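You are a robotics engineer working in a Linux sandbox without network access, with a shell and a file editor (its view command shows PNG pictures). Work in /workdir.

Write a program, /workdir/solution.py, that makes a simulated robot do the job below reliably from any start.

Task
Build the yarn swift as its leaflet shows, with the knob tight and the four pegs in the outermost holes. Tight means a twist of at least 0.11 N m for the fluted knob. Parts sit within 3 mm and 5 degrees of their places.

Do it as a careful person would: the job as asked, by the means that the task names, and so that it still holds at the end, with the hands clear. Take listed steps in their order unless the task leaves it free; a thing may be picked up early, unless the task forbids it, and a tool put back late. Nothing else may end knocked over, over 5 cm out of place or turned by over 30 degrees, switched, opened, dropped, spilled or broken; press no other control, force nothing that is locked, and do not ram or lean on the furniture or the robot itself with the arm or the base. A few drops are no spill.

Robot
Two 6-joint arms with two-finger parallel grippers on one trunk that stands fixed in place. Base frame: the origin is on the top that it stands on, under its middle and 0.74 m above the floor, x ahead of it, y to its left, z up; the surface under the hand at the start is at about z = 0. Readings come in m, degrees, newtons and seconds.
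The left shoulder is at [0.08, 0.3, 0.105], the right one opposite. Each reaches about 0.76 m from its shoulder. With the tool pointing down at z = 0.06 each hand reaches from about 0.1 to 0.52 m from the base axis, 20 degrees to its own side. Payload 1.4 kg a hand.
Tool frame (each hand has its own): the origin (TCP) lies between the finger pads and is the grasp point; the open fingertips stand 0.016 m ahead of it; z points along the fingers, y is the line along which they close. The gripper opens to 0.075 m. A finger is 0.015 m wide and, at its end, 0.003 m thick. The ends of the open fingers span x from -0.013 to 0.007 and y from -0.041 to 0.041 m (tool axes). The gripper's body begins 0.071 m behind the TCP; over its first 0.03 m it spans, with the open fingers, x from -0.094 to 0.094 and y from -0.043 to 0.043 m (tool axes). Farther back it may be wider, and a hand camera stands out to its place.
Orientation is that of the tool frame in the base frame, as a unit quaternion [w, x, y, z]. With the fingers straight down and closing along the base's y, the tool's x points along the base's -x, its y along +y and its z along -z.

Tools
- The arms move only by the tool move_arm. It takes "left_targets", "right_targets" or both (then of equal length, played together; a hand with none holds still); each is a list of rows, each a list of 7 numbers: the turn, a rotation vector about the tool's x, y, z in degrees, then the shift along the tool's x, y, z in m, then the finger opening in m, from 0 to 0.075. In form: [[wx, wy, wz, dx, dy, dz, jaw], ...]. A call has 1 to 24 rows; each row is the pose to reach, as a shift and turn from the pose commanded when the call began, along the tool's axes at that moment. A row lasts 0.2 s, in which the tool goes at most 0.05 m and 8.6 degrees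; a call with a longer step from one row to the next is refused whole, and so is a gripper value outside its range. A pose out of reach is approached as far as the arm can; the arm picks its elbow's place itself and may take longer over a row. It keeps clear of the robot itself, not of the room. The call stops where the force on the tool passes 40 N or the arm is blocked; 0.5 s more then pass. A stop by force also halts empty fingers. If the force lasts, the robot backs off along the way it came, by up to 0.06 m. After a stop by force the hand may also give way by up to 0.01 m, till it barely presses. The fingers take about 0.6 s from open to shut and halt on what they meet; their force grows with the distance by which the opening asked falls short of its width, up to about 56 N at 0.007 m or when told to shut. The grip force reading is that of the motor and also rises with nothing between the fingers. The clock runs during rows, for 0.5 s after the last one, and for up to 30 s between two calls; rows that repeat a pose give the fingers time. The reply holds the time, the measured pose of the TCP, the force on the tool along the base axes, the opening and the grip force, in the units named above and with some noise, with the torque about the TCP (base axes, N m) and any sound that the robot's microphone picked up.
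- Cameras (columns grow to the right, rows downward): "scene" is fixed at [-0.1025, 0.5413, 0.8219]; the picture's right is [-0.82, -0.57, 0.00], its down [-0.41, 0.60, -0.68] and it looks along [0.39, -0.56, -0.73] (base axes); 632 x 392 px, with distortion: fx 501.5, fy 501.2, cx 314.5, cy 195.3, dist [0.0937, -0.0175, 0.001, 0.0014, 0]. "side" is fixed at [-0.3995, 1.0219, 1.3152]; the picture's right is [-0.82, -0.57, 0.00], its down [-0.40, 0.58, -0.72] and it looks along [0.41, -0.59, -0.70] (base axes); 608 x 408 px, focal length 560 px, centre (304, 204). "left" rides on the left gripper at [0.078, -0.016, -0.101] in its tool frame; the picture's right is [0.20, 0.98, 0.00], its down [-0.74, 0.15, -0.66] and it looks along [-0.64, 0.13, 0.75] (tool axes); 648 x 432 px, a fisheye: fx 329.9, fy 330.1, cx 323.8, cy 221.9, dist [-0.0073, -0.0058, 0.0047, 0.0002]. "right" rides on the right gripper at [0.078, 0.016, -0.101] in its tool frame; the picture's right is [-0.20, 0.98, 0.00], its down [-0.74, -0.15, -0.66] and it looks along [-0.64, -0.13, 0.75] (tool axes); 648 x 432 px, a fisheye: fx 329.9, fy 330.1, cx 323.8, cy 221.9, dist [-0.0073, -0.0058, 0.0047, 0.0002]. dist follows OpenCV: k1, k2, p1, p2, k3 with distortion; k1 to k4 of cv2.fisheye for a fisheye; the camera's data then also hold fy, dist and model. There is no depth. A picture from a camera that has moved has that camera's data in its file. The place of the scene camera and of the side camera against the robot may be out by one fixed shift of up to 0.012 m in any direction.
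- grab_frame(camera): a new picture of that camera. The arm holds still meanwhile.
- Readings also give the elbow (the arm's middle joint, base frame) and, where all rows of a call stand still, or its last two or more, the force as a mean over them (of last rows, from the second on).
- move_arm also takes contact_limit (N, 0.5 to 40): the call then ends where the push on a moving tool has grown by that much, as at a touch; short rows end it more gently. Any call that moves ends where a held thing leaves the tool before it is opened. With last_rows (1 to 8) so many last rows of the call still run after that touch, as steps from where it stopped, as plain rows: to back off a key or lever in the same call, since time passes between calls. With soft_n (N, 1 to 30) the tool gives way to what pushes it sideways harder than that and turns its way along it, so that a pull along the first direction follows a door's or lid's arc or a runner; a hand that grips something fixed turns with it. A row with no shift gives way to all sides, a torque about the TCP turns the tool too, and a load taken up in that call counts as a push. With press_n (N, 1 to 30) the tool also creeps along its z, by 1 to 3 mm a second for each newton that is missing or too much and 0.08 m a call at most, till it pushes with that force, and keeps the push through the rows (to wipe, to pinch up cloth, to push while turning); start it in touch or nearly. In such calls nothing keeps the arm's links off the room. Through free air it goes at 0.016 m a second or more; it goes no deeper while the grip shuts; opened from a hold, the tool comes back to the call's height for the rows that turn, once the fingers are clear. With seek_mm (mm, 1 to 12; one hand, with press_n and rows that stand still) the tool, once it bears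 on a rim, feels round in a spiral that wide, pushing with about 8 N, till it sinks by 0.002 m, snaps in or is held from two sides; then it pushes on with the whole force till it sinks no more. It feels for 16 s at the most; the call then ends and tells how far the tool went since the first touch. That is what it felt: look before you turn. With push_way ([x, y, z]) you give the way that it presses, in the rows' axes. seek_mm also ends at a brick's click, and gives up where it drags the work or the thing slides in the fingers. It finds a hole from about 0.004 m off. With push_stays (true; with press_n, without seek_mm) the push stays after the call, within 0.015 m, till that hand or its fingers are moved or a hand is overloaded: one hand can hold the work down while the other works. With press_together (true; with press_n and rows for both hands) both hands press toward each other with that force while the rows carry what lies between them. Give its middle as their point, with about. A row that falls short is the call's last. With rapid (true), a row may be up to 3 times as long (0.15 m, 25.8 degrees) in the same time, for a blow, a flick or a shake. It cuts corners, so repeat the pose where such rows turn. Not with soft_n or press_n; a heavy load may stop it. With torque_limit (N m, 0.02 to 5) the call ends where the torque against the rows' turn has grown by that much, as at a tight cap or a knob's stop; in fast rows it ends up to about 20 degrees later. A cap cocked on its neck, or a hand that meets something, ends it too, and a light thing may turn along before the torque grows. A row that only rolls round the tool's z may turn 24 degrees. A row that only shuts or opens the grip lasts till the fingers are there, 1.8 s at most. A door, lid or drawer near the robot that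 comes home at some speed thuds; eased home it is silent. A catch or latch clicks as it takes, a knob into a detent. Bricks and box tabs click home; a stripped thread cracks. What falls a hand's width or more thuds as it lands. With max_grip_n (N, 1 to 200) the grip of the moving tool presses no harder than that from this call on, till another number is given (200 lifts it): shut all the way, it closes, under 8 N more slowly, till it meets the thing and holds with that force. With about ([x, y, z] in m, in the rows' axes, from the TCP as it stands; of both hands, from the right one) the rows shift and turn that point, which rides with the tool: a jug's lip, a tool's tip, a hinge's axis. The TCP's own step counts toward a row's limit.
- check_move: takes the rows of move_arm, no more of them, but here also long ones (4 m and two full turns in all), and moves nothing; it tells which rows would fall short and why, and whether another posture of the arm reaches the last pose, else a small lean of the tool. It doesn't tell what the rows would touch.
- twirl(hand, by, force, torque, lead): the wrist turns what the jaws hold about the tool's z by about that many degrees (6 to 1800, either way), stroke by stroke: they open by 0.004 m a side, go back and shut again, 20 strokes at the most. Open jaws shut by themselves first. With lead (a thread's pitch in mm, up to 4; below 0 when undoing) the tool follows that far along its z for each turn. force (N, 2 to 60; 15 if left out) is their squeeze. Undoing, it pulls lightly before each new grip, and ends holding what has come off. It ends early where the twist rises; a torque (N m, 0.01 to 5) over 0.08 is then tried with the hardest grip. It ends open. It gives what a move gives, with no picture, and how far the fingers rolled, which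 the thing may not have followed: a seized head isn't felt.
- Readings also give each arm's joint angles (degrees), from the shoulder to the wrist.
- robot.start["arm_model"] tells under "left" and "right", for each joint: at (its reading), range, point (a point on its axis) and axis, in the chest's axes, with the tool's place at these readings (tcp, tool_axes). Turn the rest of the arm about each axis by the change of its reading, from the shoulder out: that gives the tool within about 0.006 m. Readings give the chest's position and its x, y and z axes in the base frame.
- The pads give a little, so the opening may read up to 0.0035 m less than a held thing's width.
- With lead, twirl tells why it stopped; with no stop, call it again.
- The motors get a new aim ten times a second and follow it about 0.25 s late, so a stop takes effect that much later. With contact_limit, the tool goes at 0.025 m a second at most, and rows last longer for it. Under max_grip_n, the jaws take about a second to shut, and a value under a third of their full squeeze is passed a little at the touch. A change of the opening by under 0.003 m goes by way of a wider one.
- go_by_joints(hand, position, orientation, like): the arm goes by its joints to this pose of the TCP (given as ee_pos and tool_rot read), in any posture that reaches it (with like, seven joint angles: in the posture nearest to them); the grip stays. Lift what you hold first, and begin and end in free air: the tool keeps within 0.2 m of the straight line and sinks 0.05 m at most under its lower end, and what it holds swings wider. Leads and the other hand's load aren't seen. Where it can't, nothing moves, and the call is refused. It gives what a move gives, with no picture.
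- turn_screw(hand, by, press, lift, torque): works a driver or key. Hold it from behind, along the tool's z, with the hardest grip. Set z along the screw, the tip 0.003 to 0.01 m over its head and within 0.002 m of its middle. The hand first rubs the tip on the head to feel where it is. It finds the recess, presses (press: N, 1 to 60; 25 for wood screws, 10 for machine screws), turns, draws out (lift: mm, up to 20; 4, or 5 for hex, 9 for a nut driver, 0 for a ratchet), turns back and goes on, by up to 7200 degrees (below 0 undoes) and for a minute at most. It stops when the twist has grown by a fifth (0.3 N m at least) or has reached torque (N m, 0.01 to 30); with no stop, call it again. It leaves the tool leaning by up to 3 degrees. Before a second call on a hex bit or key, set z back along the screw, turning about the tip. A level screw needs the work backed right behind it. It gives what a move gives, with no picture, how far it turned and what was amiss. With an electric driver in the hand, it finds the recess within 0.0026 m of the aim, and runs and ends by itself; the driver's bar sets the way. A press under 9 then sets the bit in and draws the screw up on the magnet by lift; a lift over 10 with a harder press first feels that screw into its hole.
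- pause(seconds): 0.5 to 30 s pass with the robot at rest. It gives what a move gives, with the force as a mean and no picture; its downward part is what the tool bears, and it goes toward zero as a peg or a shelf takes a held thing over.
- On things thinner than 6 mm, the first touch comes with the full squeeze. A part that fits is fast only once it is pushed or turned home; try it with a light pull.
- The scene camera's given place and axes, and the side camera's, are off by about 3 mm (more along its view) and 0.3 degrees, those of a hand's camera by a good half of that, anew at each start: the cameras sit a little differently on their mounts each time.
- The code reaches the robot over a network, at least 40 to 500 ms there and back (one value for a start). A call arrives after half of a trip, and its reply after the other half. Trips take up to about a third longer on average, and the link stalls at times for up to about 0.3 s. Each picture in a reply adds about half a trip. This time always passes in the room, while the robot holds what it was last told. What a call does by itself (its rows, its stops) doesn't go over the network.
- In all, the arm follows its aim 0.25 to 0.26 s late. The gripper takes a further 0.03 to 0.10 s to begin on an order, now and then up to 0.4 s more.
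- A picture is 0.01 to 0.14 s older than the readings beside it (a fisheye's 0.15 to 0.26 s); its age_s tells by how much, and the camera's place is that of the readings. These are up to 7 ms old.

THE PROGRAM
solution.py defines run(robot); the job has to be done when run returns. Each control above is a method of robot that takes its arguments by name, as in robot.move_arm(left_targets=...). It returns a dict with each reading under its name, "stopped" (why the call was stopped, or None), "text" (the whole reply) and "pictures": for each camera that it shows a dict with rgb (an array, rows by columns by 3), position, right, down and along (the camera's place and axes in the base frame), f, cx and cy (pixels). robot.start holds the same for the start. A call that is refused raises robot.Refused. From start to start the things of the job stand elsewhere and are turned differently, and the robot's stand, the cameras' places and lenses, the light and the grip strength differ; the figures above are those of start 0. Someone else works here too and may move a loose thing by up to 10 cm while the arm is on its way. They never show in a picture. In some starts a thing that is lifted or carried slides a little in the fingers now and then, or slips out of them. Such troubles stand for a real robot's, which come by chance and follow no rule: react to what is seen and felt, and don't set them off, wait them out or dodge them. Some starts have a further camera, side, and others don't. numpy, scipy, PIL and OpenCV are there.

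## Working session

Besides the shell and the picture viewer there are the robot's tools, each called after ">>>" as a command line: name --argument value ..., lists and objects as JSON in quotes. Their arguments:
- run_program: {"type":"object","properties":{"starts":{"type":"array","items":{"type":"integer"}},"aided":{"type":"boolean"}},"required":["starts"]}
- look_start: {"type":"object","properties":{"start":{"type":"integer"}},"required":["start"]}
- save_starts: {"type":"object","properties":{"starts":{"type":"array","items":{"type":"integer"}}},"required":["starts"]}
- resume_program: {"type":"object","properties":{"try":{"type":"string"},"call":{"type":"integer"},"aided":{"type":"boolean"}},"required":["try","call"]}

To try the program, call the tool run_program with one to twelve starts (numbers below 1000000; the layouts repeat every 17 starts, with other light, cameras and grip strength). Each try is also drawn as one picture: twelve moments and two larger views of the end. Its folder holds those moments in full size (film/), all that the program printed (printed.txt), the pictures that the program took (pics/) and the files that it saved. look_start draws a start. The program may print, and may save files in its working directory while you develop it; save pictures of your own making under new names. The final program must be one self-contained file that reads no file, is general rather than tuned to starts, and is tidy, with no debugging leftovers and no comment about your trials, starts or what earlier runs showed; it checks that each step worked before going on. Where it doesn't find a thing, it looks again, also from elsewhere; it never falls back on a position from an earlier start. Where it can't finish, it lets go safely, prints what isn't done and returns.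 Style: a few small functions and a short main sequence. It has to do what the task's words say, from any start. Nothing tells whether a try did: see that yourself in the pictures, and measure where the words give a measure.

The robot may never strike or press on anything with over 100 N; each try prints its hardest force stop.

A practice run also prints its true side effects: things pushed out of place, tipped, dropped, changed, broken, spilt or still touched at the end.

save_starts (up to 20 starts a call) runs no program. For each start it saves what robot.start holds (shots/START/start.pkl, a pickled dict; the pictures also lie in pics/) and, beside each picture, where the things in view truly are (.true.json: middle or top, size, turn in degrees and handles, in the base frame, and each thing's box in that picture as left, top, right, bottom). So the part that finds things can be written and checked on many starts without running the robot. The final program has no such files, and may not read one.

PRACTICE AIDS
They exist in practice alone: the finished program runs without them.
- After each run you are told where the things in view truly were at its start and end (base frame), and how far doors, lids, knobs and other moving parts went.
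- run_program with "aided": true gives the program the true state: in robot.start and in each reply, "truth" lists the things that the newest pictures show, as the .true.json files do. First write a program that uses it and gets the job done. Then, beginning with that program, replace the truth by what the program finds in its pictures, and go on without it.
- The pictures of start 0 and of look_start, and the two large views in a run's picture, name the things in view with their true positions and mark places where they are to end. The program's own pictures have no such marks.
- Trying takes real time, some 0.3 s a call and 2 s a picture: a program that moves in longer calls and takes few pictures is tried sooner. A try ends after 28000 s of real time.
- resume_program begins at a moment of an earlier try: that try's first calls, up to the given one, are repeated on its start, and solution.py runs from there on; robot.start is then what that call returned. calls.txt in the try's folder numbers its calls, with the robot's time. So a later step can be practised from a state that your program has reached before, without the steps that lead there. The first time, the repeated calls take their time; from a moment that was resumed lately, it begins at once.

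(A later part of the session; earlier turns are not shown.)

```bash
cd /workdir/dev; cat src/30_vision.py
```

```text
# ---------------------------------------------------------------- pictures

BLEED = 0.6  # pixels by which blur carries an edge to its dark side, for each unit of contrast
FINGER = np.array([[6, 0, 16], [-7, 0, 16], [6, 3, 16], [-7, 3, 16], [6, 0, -66], [6, 30, -50],
                   [6, 30, -66], [-55, 0, -52], [-55, 30, -66], [-55, 0, -66]]) / 1000


def sample(image, pixels):
    pixels = np.float32(pixels)
    return cv2.remap(image, pixels[..., 0], pixels[..., 1], cv2.INTER_LINEAR)


def likeness(colour, tones):
    """How well pixels fit a colour. Tones are red - green, green - blue and green, as logarithms
    and with those of the table taken off."""
    red, yellow, light = np.moveaxis(tones, -1, 0)
    warm = red + yellow
    if colour == "table":
        return ramp(abs(warm), 0.14, 0.07) * ramp(light, -1.0, -0.7)
    if colour == "black":
        return ramp(light, -0.5, -0.8) * ramp(warm, 0.55, 0.4)
    if colour == "white":
        return (ramp(light, -1.3, -0.9) + ramp(light, -0.35, 0)) / 2 * ramp(warm, 0.06, 0.14) * ramp(warm, 0.55, 0.4)
    if colour == "red":
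        return ramp(red - yellow, 0.3, 0.6)
    wood = ramp(warm, 0.3, 0.5) * ramp(red - yellow, 0.5, 0.3)
    return wood * (ramp(light, -1.3, -0.8) if colour == "light wood" else ramp(light, -0.1, -0.45))


class View:
    """A picture of a hand camera."""

    def __init__(self, arm, picture, jaw, earlier=None):
        self.arm, self.read_tool = arm, arm.latest
        self.focal, self.centre = [picture["f"], picture["fy"]], [picture["cx"], picture["cy"]]
        self.distortion = np.r_[picture["dist"][::-1], 1]
        rgb = cv2.GaussianBlur(np.float32(picture["rgb"]), (0, 0), 0.7)
        self.clear = self.clear_area(rgb, jaw)
        self.glare = cv2.dilate(np.uint8(rgb[..., 1] > 238), np.ones((11, 11))) > 0
        red, green, blue = np.moveaxis(np.log(rgb + 8), -1, 0)
        tones = np.stack([red - green, green - blue, green], -1)
        self.table = self.table_tone(tones, earlier)
        self.tones = tones - self.table

    def pixels(self, points):
        """Projects points that are given in the camera's axes."""
        radius = np.hypot(points[..., 0], points[..., 1]) + 1e-12
        angle = np.arctan2(radius, points[..., 2])
        scale = angle * np.polyval(self.distortion, np.minimum(angle, 1.4) ** 2) / radius
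        return points[..., :2] * scale[..., None] * self.focal + self.centre

    def clear_area(self, rgb, jaw):
        """Where neither the gripper nor the rim of the lens is in the way."""
        height, width = rgb.shape[:2]
        rows, columns = np.mgrid[:height, :width]
        clear = np.uint8(np.hypot(columns - self.centre[0], rows - self.centre[1]) < 0.54 * width)
        clear[int(0.75 * height):, int(0.17 * width):int(0.83 * width)] = 0
        for side in (1, -1):
            finger = (FINGER + [0, jaw / 2, 0]) * [1, side, 1]
            corners = self.pixels(apply(inv(self.arm.mount @ self.arm.camera.offset), finger))
            cv2.fillConvexPoly(clear, cv2.convexHull(np.int32(corners)), 0)
        return np.float32(cv2.erode(clear, np.ones((11, 11)), borderValue=0))

    def table_tone(self, tones, earlier):
        """The table is the bluest large surface. Its hue stays, its brightness follows the exposure."""
        tones = cv2.blur(tones, (5, 5))[::4, ::4][self.clear[::4, ::4] > 0]
        tones = tones[tones[:, 2] > np.log(60)]
        warm = tones[:, 0] + tones[:, 1]
        if earlier is None:
            return np.median(tones[warm < np.percentile(warm, 8) + 0.1], 0)
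        table = tones[abs(warm - earlier[0] - earlier[1]) < 0.06]
        return np.float32([*earlier[:2], np.median(table[:, 2])]) if len(table) > 300 else earlier

    def recall(self):
        """Sets the arm's model to the moment of this picture and gives the camera's pose."""
        self.arm.take(self.read_tool)
        return self.arm.camera.pose


class Trace:
    """The visible points of one outline, and where the picture has edges near them."""

    def __init__(self, view, camera, part, shape, points):
        self.view, self.part, self.shape = view, part, shape
        pixels = view.pixels(apply(inv(camera), points))
        tangent = np.roll(pixels, -1, 0) - np.roll(pixels, 1, 0)
        length = norm(tangent, axis=1) + 1e-9
        self.points, self.pixels = points, pixels
        self.normals = tangent[:, ::-1] * [1, -1] / length[:, None]
        spaced = np.diff(np.cumsum(length) // 6, prepend=-1) > 0
        self.select(spaced & (sample(view.clear, pixels[None])[0] > 0.99))

    def select(self, chosen):
        self.points, self.pixels, self.normals = self.points[chosen], self.pixels[chosen], self.normals[chosen]

    def linearise(self, camera):
        """How each point moves across the outline, in pixels, with a twist of its part."""
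        nudged = self.view.pixels(apply(inv(camera), self.points + 1e-5 * np.eye(3)[:, None]))
        slope = np.einsum("kni,ni->nk", nudged - self.pixels, self.normals) / 1e-5
        self.slopes = np.hstack([slope, np.radians(np.cross(self.points, slope))])
        self.jacobian = self.part.jacobian() - self.view.arm.camera.jacobian()

    def search(self, covariance, widest, narrowing):
        """Finds the best edge across the outline at each point, within what the belief allows."""
        doubt = np.einsum("ni,ij,nj->n", self.slopes, self.jacobian @ covariance @ self.jacobian.T, self.slopes)
        self.window = np.clip(narrowing * np.minimum(2 * np.sqrt(abs(doubt)), widest), 1.5, None)
        steps = np.arange(-4 - int(1.5 * self.window.max()), 5 + int(1.5 * self.window.max()))
        across = self.pixels[:, None] + steps[:, None] * self.normals[:, None]
        sideways = self.normals[:, None, ::-1] * [1, -1]
        tones = sum(sample(self.view.tones, across + k * sideways) for k in (-1, 0, 1)) / 3
        contrast = norm((tones[:, 2:] - tones[:, :-2]) * [2, 2, 0.7], axis=2)
        fit = likeness(self.shape.colour, tones)
        strength = contrast[:, 1:-1] * fit[:, :-4] * (1 - 0.6 * fit[:, 4:])
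        strength *= (contrast[:, 1:-1] >= contrast[:, :-2]) & (contrast[:, 1:-1] >= contrast[:, 2:])
        strength *= sample(self.view.clear, across[:, 2:-2])
        best = np.argmax(np.sqrt(strength) * np.exp(-0.3 * (steps[2:-2] / self.window[:, None]) ** 2), 1)
        each = np.arange(len(best))
        before, peak, after = (contrast[each, best + k] for k in range(3))
        between = 0.5 * (before - after) / np.minimum(before - 2 * peak + after, -1e-6)
        bleed = BLEED * (tones[each, best + 4, 2] - tones[each, best, 2])
        self.misses = steps[best + 2] + np.clip(between, -0.5, 0.5) + bleed
        self.found = strength[each, best] > 0.09

    def evidence(self, step):
        """Information matrix and vector, with outliers and a common widening of the outline left out."""
        rest = self.misses - self.slopes @ (self.jacobian @ step)
        weight = self.found / (1 + (rest / (0.45 * self.window)) ** 2)
        weight /= (0.3 * self.window) ** 2 * max(1, len(rest) / 25)
        rows = np.hstack([self.slopes, self.misses[:, None]])
        mean = weight @ rows
        sums = rows.T * weight @ rows - np.outer(mean, mean) / (weight.sum() + 1 / 0.5 ** 2)
        return self.jacobian.T @ sums[:6, :6] @ self.jacobian, self.jacobian.T @ sums[:6, 6]

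    def agrees(self):
        """Which points lie on an edge. The round, shadowed rim of the foot is less sharp than the others."""
        return self.found & (abs(self.misses) < (2.6 if self.part.kind == "foot" else 1.5))


def visible_traces(view, parts, others):
    """The outlines of the parts, less what is hidden or lies before something of the same colour."""
    camera, traces = view.arm.camera.pose, []
    for part in parts:
        pose = part.pose
        outlines = [(shape, shape.outline(origin(inv(pose) @ camera))) for shape in part.shapes if shape.colour]
        traces += [Trace(view, camera, part, shape, apply(pose, points)) for shape, points in outlines if len(points)]
    traces = [trace for trace in traces if len(trace.points)]
    if not traces:
        return []
    rays = np.vstack([trace.points for trace in traces]) - origin(camera)
    reach = norm(rays, axis=1)
    owner = np.repeat(np.arange(len(traces)), [len(trace.points) for trace in traces])
    visible = reach < 0.75
    for part in others:
        seen = inv(part.pose)
        for solid in part.solids:
            depth = solid.depth(origin(seen @ camera), rays / reach[:, None] @ seen[:3, :3].T)
            itself = [t.part is part and (t.shape is solid or isinstance(t.shape, Hole)) for t in traces]
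            alike = [t.shape.colour == solid.colour and isinstance(t.shape, Solid) for t in traces]
            limit = np.where(np.array(alike)[owner], 10, reach - 0.003)
            visible &= np.array(itself)[owner] | (depth > limit)
    for k, trace in enumerate(traces):
        trace.select(visible[owner == k])
    return [trace for trace in traces if len(trace.points) >= 4]


def fit_outlines(belief, view, parts, others, widest):
    """Corrects the belief till the outlines of the parts lie on the edges of the picture."""
    saved, correction, narrowing, fine_rounds = belief.save(), np.zeros(Belief.SIZE), 1.0, 0
    covariance, traces = belief.covariance, []
    while fine_rounds < 2:
        traces, step = visible_traces(view, parts, others), np.zeros(Belief.SIZE)
        if not traces:
            break
        for trace in traces:
            trace.linearise(view.arm.camera.pose)
            trace.search(belief.covariance, widest, narrowing)
        for _ in range(3):
            matrix, vector = map(sum, zip(*(trace.evidence(step) for trace in traces)))
            covariance = belief.posterior(matrix)
            step = covariance @ (vector + matrix @ correction) - correction
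        correction += step
        belief.restore(saved, correction)
        narrowing *= 0.6
        fine_rounds += max(trace.window.max() for trace in traces) <= 2
    belief.covariance = covariance
    return traces


def support(traces, longest=40):
    """How much of the outlines lies on edges, and how much should; long outlines count less."""
    weights = np.array([min(len(trace.points), longest) for trace in traces])
    return np.array([weights @ [trace.agrees().mean() for trace in traces], weights.sum()])


def share(traces):
    agreeing, expected = support(traces)
    return agreeing / max(expected, 1)


def of_part(traces, part):
    return [trace for trace in traces if trace.part is part]


def doubtful(traces, least):
    return [part for part in {trace.part for trace in traces} if share(of_part(traces, part)) < least]


def digest(belief, view, parts, others):
    """Takes in a picture and gives the traces. Parts that are not where they should be have no say."""
    view.recall()
    before, fits = belief.save(), []
    for widest in (4, 40):
        belief.restore(before)
        traces = fit_outlines(belief, view, parts, others, widest)
        fits.append((support(traces)[0] - widest / 20, widest, traces, belief.save()))
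        if not doubtful(traces, 0.7):
            break
    _, widest, traces, after = max(fits, key=itemgetter(0))
    astray = doubtful(traces, 0.45)
    belief.restore(before if astray else after)
    if astray:
        traces = [trace for trace in traces if trace.part in astray]
        traces += fit_outlines(belief, view, [part for part in parts if part not in astray], others, widest)
    return traces
```

```bash
cd /workdir/dev; cat src/40_search.py
```

```text
# ---------------------------------------------------------------- the table from above

CELL = 0.004
GRID_CORNER = np.array([-0.14, -0.9])
GRID = np.stack(np.mgrid[:235, :450], -1) * CELL + GRID_CORNER
GRID_POINTS = np.dstack([GRID, np.zeros(GRID.shape[:2])])


def unexplained(view, parts):
    """Where the picture shows something else than the gripper and these parts."""
    camera, covered = view.recall(), np.zeros(view.clear.shape, np.uint8)
    for part in parts:
        seen = inv(camera) @ part.pose
        for solid in part.solids:
            points = apply(seen, solid.outline(origin(inv(seen))))
            if points[:, Z].min() > -0.05:
                cv2.fillPoly(covered, [np.int32(view.pixels(points))], 1)
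    return view.clear * (1 - cv2.dilate(covered, np.ones((5, 5))))


def from_above(view, image, height):
    """The image laid out on the grid at a height, and the camera's distance from each cell."""
    points = apply(inv(view.recall()) @ shift(z=height), GRID_POINTS)
    return sample(image, view.pixels(points)), norm(points, axis=2)


def footprint(solid, yaw, widening):
    """A mask of the grid cells that a solid covers."""
    size = int((solid.half.max() + widening) / CELL) + 1
    cells = np.dstack([*np.mgrid[-size:size + 1, -size:size + 1] * CELL, np.zeros((2 * size + 1,) * 2)])
    return np.float32(solid.distance(apply(turn(Z, -yaw), cells) * [1, 1, 0] + solid.middle) < widening)


def likely_places(part, heading, views, known, count=8):
    """The poses on the table, headed about this way, where the pictures have the part's colour in its shape."""
    solid = next(solid for solid in part.solids if solid.colour)
    total = np.zeros(GRID.shape[:2] + (3,), np.float32)
    for view in views:
        layers = np.dstack([likeness(solid.colour, view.tones), likeness("table", view.tones), view.clear])
        laid, distance = from_above(view, layers * unexplained(view, known)[..., None], solid.middle[Z])
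        total += laid / distance[..., None] ** 3
    colour, table, _ = np.moveaxis(total / (total[..., 2:] + 0.5), -1, 0)
    yaws, scores = heading + (np.arange(-90, 90, 3) if part.is_long else np.zeros(1)), []
    for yaw in yaws:
        inside, around = footprint(solid, yaw, 0), footprint(solid, yaw, 0.02)
        around -= np.pad(inside, (len(around) - len(inside)) // 2)
        scores.append(cv2.filter2D(colour, -1, inside / inside.sum())
                      + cv2.filter2D(table - colour, -1, 0.5 * around / around.sum()))
    best, places = np.max(scores, 0), []
    for _ in range(count):
        cell = np.unravel_index(np.argmax(best), best.shape)
        if best[cell] < 0.55:
            break
        places.append(shift(*GRID[cell]) @ turn(Z, yaws[np.argmax([score[cell] for score in scores])]))
        offsets = apply(inv(places[-1]), GRID_POINTS)
        best[(abs(offsets[..., :2]) < np.clip(solid.half[:2] * 0.5, 0.025, None)).all(-1)] = 0
    return places


def distance_map(mask):
    """The distance of each grid cell from a mask; below zero inside it."""
    outside, inside = (cv2.distanceTransform(np.uint8(cells), cv2.DIST_L2, 5) for cells in (mask == 0, mask))
    return np.clip((outside - inside) * CELL, -1, 1)


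def at_cells(grid_map, points):
    cell = np.clip(np.int32((points[..., :2] - GRID_CORNER) / CELL + 0.5), 0, np.array(GRID.shape[:2]) - 1)
    return grid_map[cell[..., X], cell[..., Y]]


def opened(mask, size):
    return cv2.morphologyEx(np.uint8(mask), cv2.MORPH_OPEN, np.ones((size, size))) > 0


def closed(mask, size):
    disc = cv2.getStructuringElement(cv2.MORPH_ELLIPSE, (size, size))
    return cv2.morphologyEx(np.uint8(mask), cv2.MORPH_CLOSE, disc) > 0


class Room:
    """All that is not part of the kit: walls, low things, and leaflets that stand leaning back."""

    LEVELS = (0.0, 0.06, 0.12)
    LEAN = np.radians(24)

    def __init__(self, views, parts, middle):
        free, seen = np.zeros((3,) + GRID.shape[:2], bool), np.zeros(GRID.shape[:2], bool)
        for view in views:
            shown = unexplained(view, parts)
            table = opened((likeness("table", view.tones) > 0.5) & ~view.glare, 3)
            layers = np.dstack([shown * table, cv2.erode(shown, np.ones((5, 5)))])
            for k, height in enumerate(self.LEVELS):
                laid, distance = from_above(view, layers, height)
                laid = (laid > 0.5) & (distance < 0.9)[..., None]
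                free[k:] |= laid[..., 0]
                seen |= laid[..., 1] & (k == 0)
        on_table, beyond = self.extent(opened(free[0], 7))
        by_the_robot = (GRID[..., X] < 0.13) & (abs(GRID[..., Y]) < 0.43)
        by_a_part = [part.solids[0].distance(apply(inv(part.pose), GRID_POINTS)) < 0.015 for part in parts]
        things = ~free & seen & on_table & ~by_the_robot & ~np.any(by_a_part, 0)
        self.walls, self.tall = distance_map(beyond), distance_map(closed(opened(things[2], 7), 25))
        self.low = [distance_map(opened(level & (self.tall > CELL), size)) for level, size in zip(things, (3, 7))]
        nearest = (self.tall < 0) & (norm(GRID - middle[:2], axis=2) < at_cells(self.tall, middle) + 0.02)
        back = (GRID[nearest] - middle[:2]).sum(0)
        self.back = np.r_[back / (norm(back) + 1e-9), 0]

    @staticmethod
    def extent(table):
        """The table's area, and what lies beyond it on the sides where the robot does not stand."""
        hull = cv2.convexHull(cv2.findNonZero(np.uint8(table)))
        corners, beyond = GRID[hull[:, 0, 1], hull[:, 0, 0]], np.zeros(table.shape, bool)
        for normal in ring(1, 180)[:, :2]:
            if normal[X] > -0.2:
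                beyond |= GRID @ normal > (corners @ normal).max()
        return cv2.fillConvexPoly(np.uint8(0 * table), hull, 1) > 0, beyond

    def distance(self, points):
        upright = points - points[..., Z:] * np.tan(self.LEAN) * self.back
        nearest = np.maximum(at_cells(self.tall, points), at_cells(self.tall, upright) * np.cos(self.LEAN))
        for outline, top in zip(self.low, self.LEVELS[1:]):
            nearest = np.minimum(nearest, np.maximum(at_cells(outline, points), points[..., Z] - top))
        return np.minimum(nearest, at_cells(self.walls, points))


class World:
    """The robot and the parts, as far as they are known."""

    LYING = spread(10, 10, 0.2, 0.1, 0.1, 3)

    def __init__(self, start):
        self.belief = Belief()
        self.table = Frame(self.belief, None)
        self.arms = [Arm(self.table, name, start) for name in ("left", "right")]
        kinds = ["foot", "lower arm", "upper arm", "block", "spacer", "washer", "knob"] + 4 * ["peg"]
        self.parts = [Part(self.belief, kind) for kind in kinds]
        self.foot, self.lower, self.upper, self.block, self.spacer, self.washer, self.knob = self.parts[:7]
        self.pegs = self.parts[7:]
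        for peg, x in zip(self.pegs, BLOCK_HOLES):
            peg.reset(self.block, shift(x, 0, 0.009), spread(0.3, 0.3, 0.2, 0.7, 0.7))
        self.room = None

    def known(self):
        return [part for part in self.parts if part.rides_on(self.table)]

    def riders(self, part):
        return [other for other in self.parts if other.rides_on(part)]

    def base_of(self, part):
        """The thing on the table that a part lies in or on, or else the part itself."""
        return part if part.parent is self.table else self.base_of(part.parent)

    def return_to_now(self):
        for arm in self.arms:
            arm.take(arm.latest)

    def map_room(self, views):
        self.room = Room(views, self.known(), origin(self.foot.pose))
        self.return_to_now()

    def try_place(self, part, pose, views):
        """Fits a part to the pictures, beginning at this pose; gives the share of its outline seen."""
        part.reset(self.table, pose, self.LYING + spread(rz=20 * (part is self.knob)))
        counts = np.zeros(2)
        ranges = np.array([norm(origin(view.recall()) - origin(pose)) for view in views])
        for k in np.argsort(ranges):
            traces = digest(self.belief, views[k], self.riders(part), self.known())
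            counts += (ranges.min() / ranges[k]) ** 2 * support(of_part(traces, part))
        return counts[0] / (counts[1] + 5)

    def find(self, part, views):
        """Looks for a part on the table in these pictures; tells whether it is there. A long part may seem
        to fit with its holes one place off, so it is also tried shifted along."""
        def try_all(poses):
            for pose in poses:
                if max(trials, key=itemgetter(0))[0] < 0.85:
                    self.belief.restore(without)
                    trials.append((self.try_place(part, pose, views), part.pose, self.belief.save()))
            return max(trials, key=itemgetter(0))

        last_place = laid_flat(part.pose)
        trials = [(0.55, last_place, self.belief.save())]
        part.reset(None, last_place, spread())
        without = self.belief.save()
        best = try_all(likely_places(part, heading_of(last_place), views, self.known()) + [last_place])
        if part.is_long:
            best = try_all(best[1] @ shift(np.array([0.04, -0.04, 0.08, -0.08, 0.02, -0.02, 0.12, -0.12])))
        self.debug = [trial[0] for trial in trials[1:]]
        self.belief.restore(best[2])
        self.return_to_now()
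        return best is not trials[0]

    def second_guess(self, part, view, steps, deviation, margin=0.15):
        """If a part fits a picture badly, moves it by the step, in its parent's axes, that fits clearly better.
        Tells whether it did."""
        view.recall()
        saved, best, in_view = self.belief.save(), (-1,), 0
        for k, step in enumerate([np.eye(4), *steps]):
            self.belief.restore(saved)
            part.offset = step @ part.offset
            part.jostle(deviation * (k > 0))
            guess = self.belief.save()
            agreeing, expected = support(fit_outlines(self.belief, view, self.riders(part), self.known(), 10), 15)
            in_view = in_view or expected
            score = agreeing / max(expected, 0.8 * in_view, 1) + margin * (k == 0) - 0.001 * k
            best = max(best, (score, k, guess), key=itemgetter(0))
            if score > 0.92 or not in_view:
                break
        self.debug = best[1], best[0]
        self.belief.restore(best[2])
        return best[1] > 0

    def tell_arms_apart(self, views):
        """The middle hole of the lower arm lies deep, in its notch; that of the upper arm lies on top."""
        def votes():
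            count, holes = 0, (self.lower.shapes[1], self.upper.shapes[1])
            for view in views:
                view.recall()
                saved = self.belief.save()
                traces = fit_outlines(self.belief, view, [self.lower, self.upper], self.known(), 4)
                count += sum(trace.agrees().sum() for trace in traces if trace.shape in holes)
                self.belief.restore(saved)
            return count

        def swap():
            self.lower, self.upper = self.upper, self.lower
            self.lower.become("lower arm")
            self.upper.become("upper arm")

        first = votes()
        swap()
        second = votes()
        self.debug = first, second
        if second < first:
            swap()
        self.return_to_now()
```

```bash
cd /workdir/dev; sed -n 1,290p src/50_plan.py
```

```text
# ---------------------------------------------------------------- free space and paths

FINGER_BALLS = np.array([[0, 1, 9, 6], [-3, 3, -2, 9], [-8, 6, -17, 13], [-8, 10, -38, 16],
                         [-30, 10, -36, 16], [-10, 12, -60, 18], [-42, 12, -58, 18]]) / 1000
HAND_BALLS = np.array([[x, y, -74, 24] for x in (-10, -44, -74) for y in (-22, 22)]
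                      + [[-44, 0, -112, 40], [-44, 0, -160, 45], [35, 0, -112, 22]]) / 1000
LINK_BALLS = {1: np.array([[0, 0, z, 42] for z in (80, 140, 200, 264)]) / 1000,
              2: np.array([[x, 0, 60, 45] for x in (60, 120, 180, 245)]) / 1000,
              3: np.array([[40, 0, -20, 45], [66, 0, -74, 45]]) / 1000}
TRUNK = [drum(None, 0.06, 0, 0.045), drum(None, 0.03, 0, 1)]
ARM_BASE = [Solid(None, 0.075, 0.22, 0.034, 0.06, 0.005), drum(None, 0.07, 0, 0.1), drum(None, 0.055, 0, 0.15)]
FEASIBLE, SNUG, ROOMY, AMPLE = 0.003, 0.006, 0.02, 0.025
METRES_PER_DEGREE = 0.002


def balls_of(part):
    """Balls that fill a part, as rows of centre and radius."""
    if part.kind == "peg":
        return np.array([[0, 0, z, 0.008] for z in np.linspace(0.008, 0.115, 7)])
    _, width, height = part.solids[0].half
    if part.is_long:
        return np.array([[x, y, height, height] for x in np.linspace(-0.21, 0.21, 22) for y in (-0.007, 0.007)])
    return np.array([[x, y, 0.01, 0.01] for radius in np.arange(width - 0.01, 0, -0.03)
                     for x, y, _ in ring(radius, 4 + int(radius / 0.004))])


def moved(poses, balls):
    centres = apply(poses, balls[:, :3])
    return np.concatenate([centres, np.broadcast_to(balls[:, 3:], centres.shape[:-1] + (1,))], -1)


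def robot_balls(arm, tools, jaw):
    """The balls of the hand and those of the other links, for these poses of the tool."""
    fingers = FINGER_BALLS + [0, jaw / 2, 0, 0]
    hand = np.vstack([fingers, fingers * [1, -1, 1, 1], HAND_BALLS, [*origin(arm.mount), 0.028]])
    links = link_poses(arm.readings_at(tools) + arm.errors())
    return moved(tools, hand), np.concatenate([moved(arm.base.pose @ links[k], balls)
                                               for k, balls in LINK_BALLS.items()], -2)


def gaps(these, those):
    """The least distance between two sets of balls."""
    squares = ((these[..., :, None, :3] - those[..., None, :, :3]) ** 2).sum(-1)
    return (np.sqrt(squares) - these[..., :, None, 3] - those[..., None, :, 3]).min((-1, -2))


class Space:
    """What one arm has to keep clear of: all that rises above the floor, but for the skipped parts."""

    def __init__(self, world, arm, skip=(), floor=-1.0):
        self.arm, self.room, self.floor = arm, world.room, floor
        solids = [(shift(), solid) for solid in TRUNK]
        solids += [(laid_flat(each.base.pose), solid) for each in world.arms for solid in ARM_BASE]
        solids += [(part.pose, solid) for part in world.known() for solid in part.solids
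                   if not any(part.rides_on(other) for other in skip)]
        self.solids = []
        for pose, solid in solids:
            middle, half = apply(pose, [solid.middle])[0], abs(pose[:3, :3]) @ solid.half
            if middle[Z] + half[Z] > floor:
                self.solids.append((inv(pose), solid, middle - half, middle + half))
        other = next(other for other in world.arms if other is not arm)
        self.other = np.vstack(robot_balls(other, tool_at(other, other.park), 0.06))

    def clearance(self, balls):
        """The least distance of each set of balls from all obstacles, up to what is ample."""
        flat = balls.reshape(-1, 4)
        centres, radii = flat[:, :3], flat[:, 3]
        nearest = self.room.distance(centres) if self.room else np.ones(len(flat))
        if self.floor < 0:
            nearest = np.minimum(nearest, centres[:, Z])
        reach, height = radii + AMPLE, centres[:, Z] - radii - AMPLE
        for seen, solid, low, high in self.solids:
            near = np.flatnonzero(height < high[Z])
            near = near[(abs(centres[near, :2] - (low + high)[:2] / 2) < (high - low)[:2] / 2 + reach[near, None]).all(1)]
            nearest[near] = np.minimum(nearest[near], solid.distance(apply(seen, centres[near])))
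        low, high = self.other[:, :3].min(0) - 0.045, self.other[:, :3].max(0) + 0.045
        near = np.flatnonzero(((centres > low - reach[:, None]) & (centres < high + reach[:, None])).all(1))
        nearest[near] = np.minimum(nearest[near], gaps(flat[near, None] * [1, 1, 1, 0], self.other))
        return np.minimum((nearest - radii).reshape(balls.shape[:-1]).min(-1), AMPLE)

    def margin(self, tools, jaw, load=None):
        """How far these tool poses are from a joint's limit or from touching something.
        The load is given as balls."""
        joints = self.arm.readings_at(tools)
        spare = np.nan_to_num(np.minimum(joints - JOINT_LOW, JOINT_HIGH - joints).min(-1), nan=-60)
        margin = (spare - 1) * METRES_PER_DEGREE
        reached = spare > -5
        hand, links = robot_balls(self.arm, tools[reached], jaw)
        own = gaps(hand[:, -1:], links[:, :3])
        if load is not None:
            load = np.broadcast_to(load, tools.shape[:-2] + load.shape[-2:])[reached]
            hand, own = np.concatenate([hand, load], 1), np.minimum(own, gaps(load, links[:, :4]))
        free = np.minimum(self.clearance(np.concatenate([hand, links[:, 2:]], 1)), own)
        margin[reached] = np.minimum(margin[reached], free)
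        return margin


def posture_of(arm, tool):
    """Bearing, distance and height of the tool from the shoulder, and its heading, tilt and lean."""
    x, y, _ = origin(tool) - origin(arm.stand)
    heading, pitch, lean = Rotation.from_matrix((tool @ DOWN)[:3, :3]).as_euler("ZYX", degrees=True)
    bearing = angle_of(y, x)
    return np.array([bearing, np.hypot(x, y), origin(tool)[Z], wrap(heading - bearing), -pitch, lean])


def tool_at(arm, postures):
    bearing, distance, height, heading, tilt, lean = np.moveaxis(np.asarray(postures, float), -1, 0)
    return (shift(*origin(arm.stand)[:2]) @ turn(Z, bearing) @ shift(distance, 0, height)
            @ turn(Z, heading) @ turn(Y, -tilt) @ turn(X, lean) @ DOWN)


POSTURE_METRES = np.array([0.006, 1, 1, 0.003, 0.003, 0.003])


def between(corners, count):
    """Postures along the straight pieces from corner to corner."""
    share = np.arange(1, count + 1)[:, None] / count
    pieces = corners[..., :-1, None, :] * (1 - share) + corners[..., 1:, None, :] * share
    return pieces.reshape(corners.shape[:-2] + (-1, 6))


def distances(these, those):
    return cdist(these * POSTURE_METRES, those * POSTURE_METRES)


def tips_of(paths):
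    return np.array([path[-1] for path in paths])


def length_of(corners):
    return norm(np.diff(corners, axis=0) * POSTURE_METRES, axis=1).sum()


class Passage:
    """The search for a free path between two poses: a tree grows from each end till the two meet."""

    def __init__(self, space, start, goal, jaw, load):
        self.space, self.jaw, self.load = space, jaw, load
        self.ends = np.array([posture_of(space.arm, start), posture_of(space.arm, goal)])
        self.at_ends, self.random = self.margin(self.ends), np.random.default_rng(0)

    def margin(self, postures):
        tools = tool_at(self.space.arm, postures)
        return self.space.margin(tools, self.jaw, None if self.load is None else moved(tools, self.load))

    def advance(self, starts, goals, wanted, longest=9.0):
        """How far each straight piece keeps the wanted margin, as a share. Near a cramped end less is wanted."""
        lengths = norm((goals - starts) * POSTURE_METRES, axis=1)
        counts = np.int32(lengths / 0.012) + 1
        piece, step = np.nonzero(np.arange(counts.max()) < np.minimum(counts, longest / 0.012)[:, None])
        shares = (step + 1) / counts[piece]
        postures = starts[piece] + shares[:, None] * (goals - starts)[piece]
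        allowed = (self.at_ends - 0.002 + 0.1 * distances(postures, self.ends)).min(1)
        blocked = self.margin(postures) < np.minimum(allowed, wanted)
        reached = np.minimum(longest / 0.012 // 1 / counts, 1)
        np.minimum.at(reached, piece[blocked], (step / counts[piece])[blocked])
        return reached

    def grow(self, tree, aims, wanted, longest):
        """Extends a tree, a list of paths from its end, toward the aims. Gives the new paths."""
        tips = tips_of(tree)
        nearest = distances(aims, tips).argmin(1)
        shares = self.advance(tips[nearest], aims, wanted, longest)
        paths = [tree[k] + [aim + (1 - share) * (tips[k] - aim)] for k, aim, share in zip(nearest, aims, shares)]
        tree += [path for path, share in zip(paths, shares) if share > 0]
        return paths, shares

    def frontier(self, tree, other, wanted):
        """Aims around a tree that are free, lie on new ground and lead toward the other tree."""
        low = [self.ends[:, 0].min() - 40, 0.1, 0.05, -120, -10, -20]
        high = [self.ends[:, 0].max() + 40, 0.55, 0.34, 120, 45, 20]
        aims = self.random.normal(self.random.choice(tips_of(tree), 300), 0.05 / POSTURE_METRES).clip(low, high)
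        promise = distances(aims, tips_of(tree)).min(1) - 0.3 * distances(aims, tips_of(other)).min(1)
        return aims[np.argsort(10 * np.maximum(wanted - self.margin(aims), 0) - promise)[:30]]

    def search(self, wanted, rounds):
        trees = [[[end]] for end in self.ends]
        for k in range(rounds):
            tree, other = trees[k % 2], trees[1 - k % 2]
            paths, _ = self.grow(tree, self.frontier(tree, other, wanted), wanted, 0.15)
            links, shares = self.grow(other, tips_of(paths), wanted, 0.6)
            found = [np.array(path + link[-2::-1]) for path, link, share in zip(paths, links, shares) if share == 1]
            if found:
                return min(found, key=length_of)[::1 - 2 * (k % 2)]

    def shorten(self, corners, wanted):
        for _ in range(5):
            path = np.vstack([corners[:1], between(corners, 4)])
            first, last = np.sort(self.random.integers(len(path), size=(2, 30)), 0)
            free = self.advance(path[first], path[last], wanted) == 1
            kept = np.arange(len(path)) % 4 == 0
            cuts = [np.vstack([path[:i][kept[:i]], path[[i, j]], path[j + 1:][kept[j + 1:]]])
                    for i, j in zip(first[free], last[free])]
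            corners = min([corners] + cuts, key=lambda cut: length_of(cut) + 0.01 * len(cut))
        return corners


def plan_path(space, start, goal, jaw, load=None):
    """The corners of a free path and its margin, as roomy as one is found; None if there is none."""
    passage = Passage(space, start, goal, jaw, load)
    if passage.advance(passage.ends[:1], passage.ends[1:], ROOMY) == 1:
        return passage.ends[1:], ROOMY
    for wanted, rounds in ((ROOMY, 16), (0.013, 40), (0.007, 120)):
        corners = passage.search(wanted, rounds)
        if corners is not None:
            return passage.shorten(corners, wanted)[1:], wanted
    return None


# ---------------------------------------------------------------- grips and routes

class Handling:
    """How a kind of part is held: the grips on it, best first, and the turns that leave it the same."""

    def __init__(self, width, height, opening, lift, offsets=(0.0,), tilts=(10, 20, 0, 30, -10, -20), step=15):
        self.width, self.opening, self.lift = width, opening, lift
        self.grips = np.array([shift(x, 0, height) @ turn(Y, -tilt) @ DOWN for x in offsets for tilt in tilts])
        self.dislike = 0.001 * np.add.outer(2 * np.arange(len(offsets)), np.arange(len(tilts))).ravel()
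        self.turns = turn(Z, np.arange(0, 360, step))

    def fits(self, width):
        return -0.005 < width - self.width < 0.0025


BAR = Handling(BAR_WIDTH, 0.018, 0.06, 0.05, (0.032, -0.034, -0.048), (10, 0, 20, -10, 30, -20), 180)
HANDLING = {"lower arm": BAR, "upper arm": BAR,
            "foot": Handling(0.01, 0.074, 0.04, 0.04, tilts=(10, 20, 0, 30)),
            "spacer": Handling(0.0476, 0.018, 0.074, 0.05),
            "washer": Handling(0.0372, 0.0175, 0.064, 0.05),
            "knob": Handling(0.036, 0.02, 0.062, 0.05),
            "peg": Handling(0.0208, 0.115, 0.042, 0.035, tilts=(20, 15, 25, 10, 30))}
BAR_ANYWHERE = Handling(BAR_WIDTH, 0.018, 0.06, 0.05, (0.06, -0.06, 0.1, -0.1, 0.15, -0.15), step=180)
BOLT_END = Handling(0.008, 0.095, 0.04, 0.03, tilts=(10, 0, 20))
TIGHT_KNOB = Handling(0.036, 0.0975, 0.062, 0.04, tilts=(10, 0, 20))
STACK = {"spacer": 0.026, "lower arm": 0.048, "upper arm": 0.048, "washer": 0.068, "knob": 0.085}


class Seat:
    """A place for a part: its pose in a parent, and how high above it the part begins to slide in."""

    def __init__(self, parent, offset, entry):
        self.parent, self.offset, self.entry = parent, offset, entry
        self.hover = max(entry + 0.016, 0.032)

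    @property
    def pose(self):
        return self.parent.pose @ self.offset

    def moved(self, step):
        return Seat(self.parent, self.offset @ step, self.entry)


def seat_of(part):
    return Seat(part.parent, part.offset, HANDLING[part.kind].lift - 0.016)


def table_seat(world, pose):
    return Seat(world.table, pose, 0.024)


def bolt_seat(world, part, heading=0.0):
    """The place of a part on the bolt. The upper arm lies across the lower one."""
    height = STACK[part.kind]
    if part is world.upper:
        return Seat(world.lower, turn(Z, 90), BOLT_TOP - height)
    return Seat(world.foot, shift(z=height) @ turn(Z, heading - heading_of(world.foot.pose)), BOLT_TOP - height)


def hole_seats(world, places):
    return [Seat(bar, shift(x, 0, 0.005), 0.015) for bar in (world.lower, world.upper) for x in places]


def pegs_to_do(world):
    """The pegs that are not yet in an outermost hole, and the holes that are left."""
    holes = hole_seats(world, BAR_HOLES[:2])
    inside = np.array([[norm(origin(peg.pose - hole.pose)) < 0.005 for hole in holes] for peg in world.pegs])
    return list(compress(world.pegs, ~inside.any(1))), list(compress(holes, ~inside.any(0)))


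def sight_line(eyes, targets):
    """Points on the way from the camera to a small part, as balls."""
    shares = np.linspace(0.1, 0.9, 9)[:, None]
    points = shares * eyes[..., None, :] + (1 - shares) * targets[..., None, :]
    return np.concatenate([points, np.zeros(points.shape[:-1] + (1,))], -1)


def rate(world, arm, part, seats, loaded, grips):
    """Margins for taking a part from seats or, if loaded, for putting it there; by seat, grip and turn."""
```

```bash
cd /workdir/dev; sed -n 290,540p src/50_plan.py
```

```text
    """Margins for taking a part from seats or, if loaded, for putting it there; by seat, grip and turn."""
    handling, bulky = HANDLING[part.kind], part.kind != "peg"
    poses = np.array([seat.pose for seat in seats])[:, None, None] @ handling.turns
    skip = [part, world.foot] if bulky and seats[0].parent.rides_on(world.foot) else [part]
    space, margin = Space(world, arm, skip, floor=origin(poses)[..., Z].min() + 0.003), ROOMY
    for rise in (seats[0].hover, 0):
        tools = shift(z=rise) @ poses @ grips[:, None]
        load = moved(shift(z=rise) @ poses, balls_of(part)) if bulky and (loaded or rise) else None
        margin = np.minimum(margin, space.margin(tools, handling.opening, load))
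        if rise and bulky and not (loaded or part.is_long):
            margin = np.minimum(margin, space.clearance(sight_line(origin(tools @ arm.mount), origin(poses))))
    return margin - 0.001 * (np.nan_to_num(arm.readings_at(tools)[..., 5]) / 90) ** 2


def rate_both(world, part, seats, loaded):
    """The margins with the best turn, by arm, seat and grip."""
    grips = HANDLING[part.kind].grips
    return np.array([rate(world, arm, part, seats, loaded, grips).max(2) for arm in world.arms])


def swing_of(arm, tools):
    """The heading of the tool, counted on as the arm has to turn it."""
    x, y, _ = np.moveaxis(origin(tools) - origin(arm.stand), -1, 0)
    return angle_of(y, x) + wrap(angle_of(-tools[..., X, Y], tools[..., Y, Y]) - angle_of(y, x))


class Moves:
    """All ways to take a part to some seats, laid out by arm, seat, grip, turn in taking and turn in putting."""

    def __init__(self, world, part, seats):
        self.world, self.part, self.seats, self.handling = world, part, seats, HANDLING[part.kind]
        self.arms = [arm for arm in world.arms if part.parent is arm.tool]
        if self.arms:
            self.grips, self.turns, self.least = inv(part.offset)[None], np.eye(4)[None], 0
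            self.taking = np.full((1, 1, 1, 1, 1), ROOMY)
        else:
            self.arms, self.grips, self.turns, self.least = world.arms, self.handling.grips, self.handling.turns, FEASIBLE
            self.taking = self.rate([seat_of(part)], False)[..., None]
        self.putting = self.rate(seats, True)[:, :, :, None]
        starts = part.pose @ self.turns @ self.grips[:, None]
        self.ends = np.array([seat.pose for seat in seats])[:, None, None] @ self.handling.turns @ self.grips[:, None]
        self.swing = np.array([swing_of(arm, self.ends)[:, :, None] - swing_of(arm, starts)[..., None]
                               for arm in self.arms])
        self.margin = np.minimum(self.taking, self.putting)
        if self.handling is BAR:
            self.margin = np.minimum(self.margin, ROOMY * ramp(abs(self.swing), 220, 100))

    def rate(self, seats, loaded):
        return np.array([rate(self.world, arm, self.part, seats, loaded, self.grips) for arm in self.arms])

    def roominess(self, taken_early=-1.0):
        """The best margin. A way with a stop in between is never roomy, least of all for a long part."""
        taking = max(self.taking.max(), taken_early)
        return max(self.margin.max(), min(taking, self.putting.max(), FEASIBLE if self.handling is BAR else SNUG))

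    def best(self, onward, failures):
        """The roomiest move that has a free path, as arm, grip, seat and turn there. After a failure
        some chance makes for another choice."""
        margin = np.minimum(self.margin, np.reshape(onward, (-1, 1, 1, 1)))
        score = margin + 0.1 * (self.taking + self.putting) - 5e-6 * abs(self.swing)
        score -= self.handling.dislike[:len(self.grips), None, None]
        chances = map(np.random.default_rng(failures).random, score.shape)
        score += 0.001 * min(failures, 3) * sum(np.meshgrid(*chances, indexing="ij", sparse=True))
        score[margin < self.least] = -1
        for _ in range(4):
            a, s, g, t, u = best = np.unravel_index(np.argmax(score), score.shape)
            grip, seat = self.turns[t] @ self.grips[g], self.seats[s]
            if score[best] > -1 and self.has_path(self.arms[a], grip, shift(z=seat.hover) @ self.ends[s, g, u]):
                return self.arms[a], grip, seat, self.handling.turns[u] @ inv(self.turns[t])
            score[a][abs(self.swing[a] - self.swing[best]) < 45] = -1

    def has_path(self, arm, grip, goal):
        start = shift(z=self.handling.lift * (self.part.parent is not arm.tool)) @ self.part.pose @ grip
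        load = moved(inv(grip), balls_of(self.part))
        return plan_path(Space(self.world, arm, [self.part]), start, goal, self.handling.width, load) is not None


def stopovers(world, part):
    """Free places where a part can be put down on the way, to be taken anew or by the other hand."""
    if part.kind == "peg":
        seats = hole_seats(world, BAR_HOLES[2:])
        seats += [Seat(world.block, shift(x, 0, 0.009), 0.015) for x in BLOCK_HOLES]
        return [seat for seat in seats
                if all(norm(origin(seat.pose) - origin(peg.pose)) > 0.02 for peg in world.pegs if peg is not part)]
    yaws = np.arange(0, 180, 15) if HANDLING[part.kind] is BAR else [0]
    poses = (shift(*np.mgrid[0.2:0.45:0.04, -0.4:0.41:0.04])[:, :, None] @ turn(Z, yaws)).reshape(-1, 4, 4)
    clear = room_for(world, part, poses)
    poses = np.random.default_rng(0).permutation(poses[clear >= min(ROOMY, clear.max())])[:80]
    return [table_seat(world, pose) for pose in poses]


def onward_margins(world, part, stops, goals):
    """The margin for taking a part from each stop straight to one of the goals."""
    putting = rate_both(world, part, goals, True).max(1, keepdims=True)
    return np.minimum(rate_both(world, part, stops, False), putting).max((0, 2))


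def plan_move(world, part, goals, failures):
    """The next move of a part: to a goal, or else to a stopover."""
    move = goals and Moves(world, part, goals).best(ROOMY, failures)
    if not move and (stops := stopovers(world, part)):
        move = Moves(world, part, stops).best(onward_margins(world, part, stops, goals) if goals else ROOMY, failures)
    if not move:
        raise Trouble(f"no hand can bring the {part.kind} to its place")
    return move


def slides(start, ends):
    """Poses along the straight ways on the table from one pose to others, by share of the way and by end."""
    shares = np.linspace(0, 1, 9)[:, None]
    steps = shift(*np.moveaxis(shares[..., None] * origin(ends - start), -1, 0))
    return steps @ start @ turn(Z, shares * wrap(heading_of(ends) - heading_of(start)))


def room_for(world, part, poses):
    """The clearance that a thing, with all that is on it, has in these poses."""
    balls = np.vstack([moved(inv(part.pose) @ rider.pose, balls_of(rider)) for rider in world.riders(part)])
    return Space(world, world.arms[0], [part], floor=0.003).clearance(moved(poses, balls))


def plan_drag(world, part, end):
    """The margin, arm, handling and grip for sliding a part, or the foot with the arms on it, to a pose."""
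    handling = BAR_ANYWHERE if part.is_long else HANDLING[part.kind]
    if part is world.foot:
        handling = TIGHT_KNOB if world.knob.rides_on(part) else BOLT_END
    way = slides(part.pose, end[None])
    tools = np.vstack([shift(z=handling.lift) @ way[[0, -1]], way])[:, None] @ handling.turns[:, None] @ handling.grips
    margins = np.array([Space(world, arm, [part], floor=0.003).margin(tools, handling.opening).min(0)
                        for arm in world.arms])
    a, t, g = best = np.unravel_index(np.argmax(np.minimum(margins, ROOMY) - handling.dislike), margins.shape)
    margin = min(margins[best], room_for(world, part, way[2:]).min())
    return margin, world.arms[a], handling, handling.turns[t] @ handling.grips[g]


def ease_of_lifting(world, part, poses):
    return rate_both(world, part, [table_seat(world, pose) for pose in poses], False).max((0, 2))


def choose_pull(world, part):
    """A pose nearby to which a part can be slid, and from which it is easy to lift; None if there is none."""
    x, y, yaw = np.random.default_rng(0).normal(size=(3, 1000))
    ends = part.pose @ shift(0.05 * x, 0.04 * y) @ turn(Z, 10 * yaw * part.is_long)
    cost = 0.001 * norm([x, y, yaw], axis=0)
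    room = np.minimum(room_for(world, part, slides(part.pose, ends)[2::2]).min(0) + SNUG,
                      room_for(world, part, shift(z=0.035) @ ends))
    tried = np.argsort(cost - np.minimum(room, ROOMY))[:40]
    sliding = np.array([plan_drag(world, part, end)[0] for end in ends[tried]])
    margins = np.where(sliding < 0, -1, np.minimum(sliding + SNUG, ease_of_lifting(world, part, ends[tried])))
    return ends[tried[np.argmax(margins - cost[tried])]] if margins.max() > SNUG else None


def unease(margins):
    return (1 - np.minimum(margins, ROOMY) / ROOMY) ** 3


def stands_at(world, site):
    """Whether the foot need not be moved for this site. Its heading counts once the lower arm is on it."""
    step = to_twist(inv(world.foot.pose) @ site)
    return norm(step[:2]) < 0.01 and (abs(step[5]) < 2 or not world.lower.rides_on(world.foot))


def pretend_stacked(world, part, site):
    if not part.rides_on(world.foot):
        seat = bolt_seat(world, part, heading_of(site))
        part.parent, part.offset = seat.parent, seat.offset


def site_unease(world, site):
    """How cramped the steps that are left will be, if the foot has this pose and the lower arm is laid along it."""
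    saved, foot, margins = world.belief.save(), world.foot, []
    if not stands_at(world, site):
        margins.append(plan_drag(world, foot, site)[0] if world.lower.rides_on(foot)
                       else Moves(world, foot, [table_seat(world, site)]).roominess())
        if margins[0] < FEASIBLE:
            return np.inf
    loose = [part for part in (world.lower, world.upper, world.washer, world.knob) if not part.rides_on(foot)]
    early = [-1 if part.is_long else ease_of_lifting(world, part, part.pose[None])[0] for part in loose]
    foot.offset = site
    for part, margin in zip(loose, early):
        margins.append(Moves(world, part, [bolt_seat(world, part, heading_of(site))]).roominess(margin))
        pretend_stacked(world, part, site)
    direct, putting = rate_pegs(world, *pegs_to_do(world))
    margins = np.r_[margins, np.maximum(np.sort(direct, axis=0)[-2:][0], np.minimum(putting, SNUG))]
    world.belief.restore(saved)
    world.margins = margins
    return unease(margins).sum() + 2 * (margins < FEASIBLE).sum()


def better_places(world, part, site):
    """Places to which a small part should go before the cross shuts it in; none if it may stay."""
    saved, goals = world.belief.save(), [bolt_seat(world, part)]
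    world.foot.offset = site
    for bar in (world.lower, world.upper):
        pretend_stacked(world, bar, site)
    shut_in = ease_of_lifting(world, part, part.pose[None])[0] < SNUG
    stops = stopovers(world, part) if shut_in else []
    margins = onward_margins(world, part, stops, goals) if stops else np.zeros(1)
    world.belief.restore(saved)
    return list(compress(stops, margins > margins.max() - 0.005))


def rate_pegs(world, pegs, holes):
    """The margins for taking each peg straight to each hole, and those for each hole as such."""
    taking = np.hstack([rate_both(world, peg, [seat_of(peg)], False) for peg in pegs])
    putting = rate_both(world, pegs[0], holes, True)
    return np.minimum(taking[:, :, None], putting[:, None]).max((0, 3)), putting.max((0, 2))


def guess_unease(world, sites):
    """A quick measure of how cramped the cross is on these sites, and how far from the shoulders."""
    spin = heading_of(world.lower.offset) * world.lower.rides_on(world.foot)
    sites = sites @ turn(Z, spin)
    cross = np.vstack(moved(shift(z=0.048) @ turn(Z, [0, 90]), balls_of(world.lower)))[::3]
    balls = moved(sites, np.vstack([cross, balls_of(world.foot)[:21]]))
    room = Space(world, world.arms[0], [world.foot], floor=0.003).clearance(balls)
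    for part in (world.washer, world.knob):
        if not part.rides_on(world.foot):
            room = np.minimum(room, norm(balls[..., :2] - origin(part.pose)[:2], axis=-1).min(-1) - 0.025)
    points = apply(sites, [[0, 0, 0], [0.2, 0, 0], [-0.2, 0, 0], [0, 0.2, 0], [0, -0.2, 0]])
    reach = np.min([norm(points[..., :2] - origin(arm.stand)[:2], axis=-1) for arm in world.arms], 0)
    return unease(room) + unease([0.45, 0.505, 0.505, 0.505, 0.505] - reach).sum(-1)


def choose_site(world):
    """The pose of the foot in which the cross fits in and all can be reached. The foot stays where it is
    if that leaves enough room. Held by the knob, it is only turned clockwise."""
    steps, turns = np.mgrid[-10:11, -10:11].reshape(2, -1).T * 0.015, np.arange(-90, 90, 5)
    sites = shift(*steps.T)[:, None] @ laid_flat(world.foot.pose) @ turn(Z, turns)
    way = norm(steps, axis=1)[:, None]
    cost = np.tile(0.15 * (way > 0) + 2 * way + 0.1 * (way > 0.046), len(turns))
    if world.lower.rides_on(world.foot):
        cost = 0.6 * (way + abs(turns) > 0) + 2 * way + 0.002 * abs(turns)
        cost[:, turns > 0] += 100 * world.knob.rides_on(world.foot)
    guess, best = np.tile(guess_unease(world, sites[:, :18]), 2) + cost, (np.inf, world.foot.pose)
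    for _ in range(60):
        k, h = np.unravel_index(np.argmin(guess), guess.shape)
        if best[0] < guess[k, h] + 0.05:
            break
        best = min(best, (site_unease(world, sites[k, h]) + cost[k, h], sites[k, h]), key=itemgetter(0))
        guess[np.ix_(norm(steps - steps[k], axis=1) < 0.025, abs(wrap(2 * (turns - turns[h]))) < 15)] += 0.05
        guess[k, h] = np.inf
    world.debug = best[0], _
    return best[1]


def choose_park(world, arm):
    """A posture out of the way, as far to the arm's own side as there is room."""
    postures = np.array([[arm.side * bearing, 0.17, 0.2, 0, 30, 0] for bearing in range(-30, 61, 5)])
    margins = Space(world, arm).margin(tool_at(arm, postures), 0.06)
    return postures[np.argmax(np.minimum(margins, ROOMY) + 1e-5 * np.arange(len(margins)))]
```

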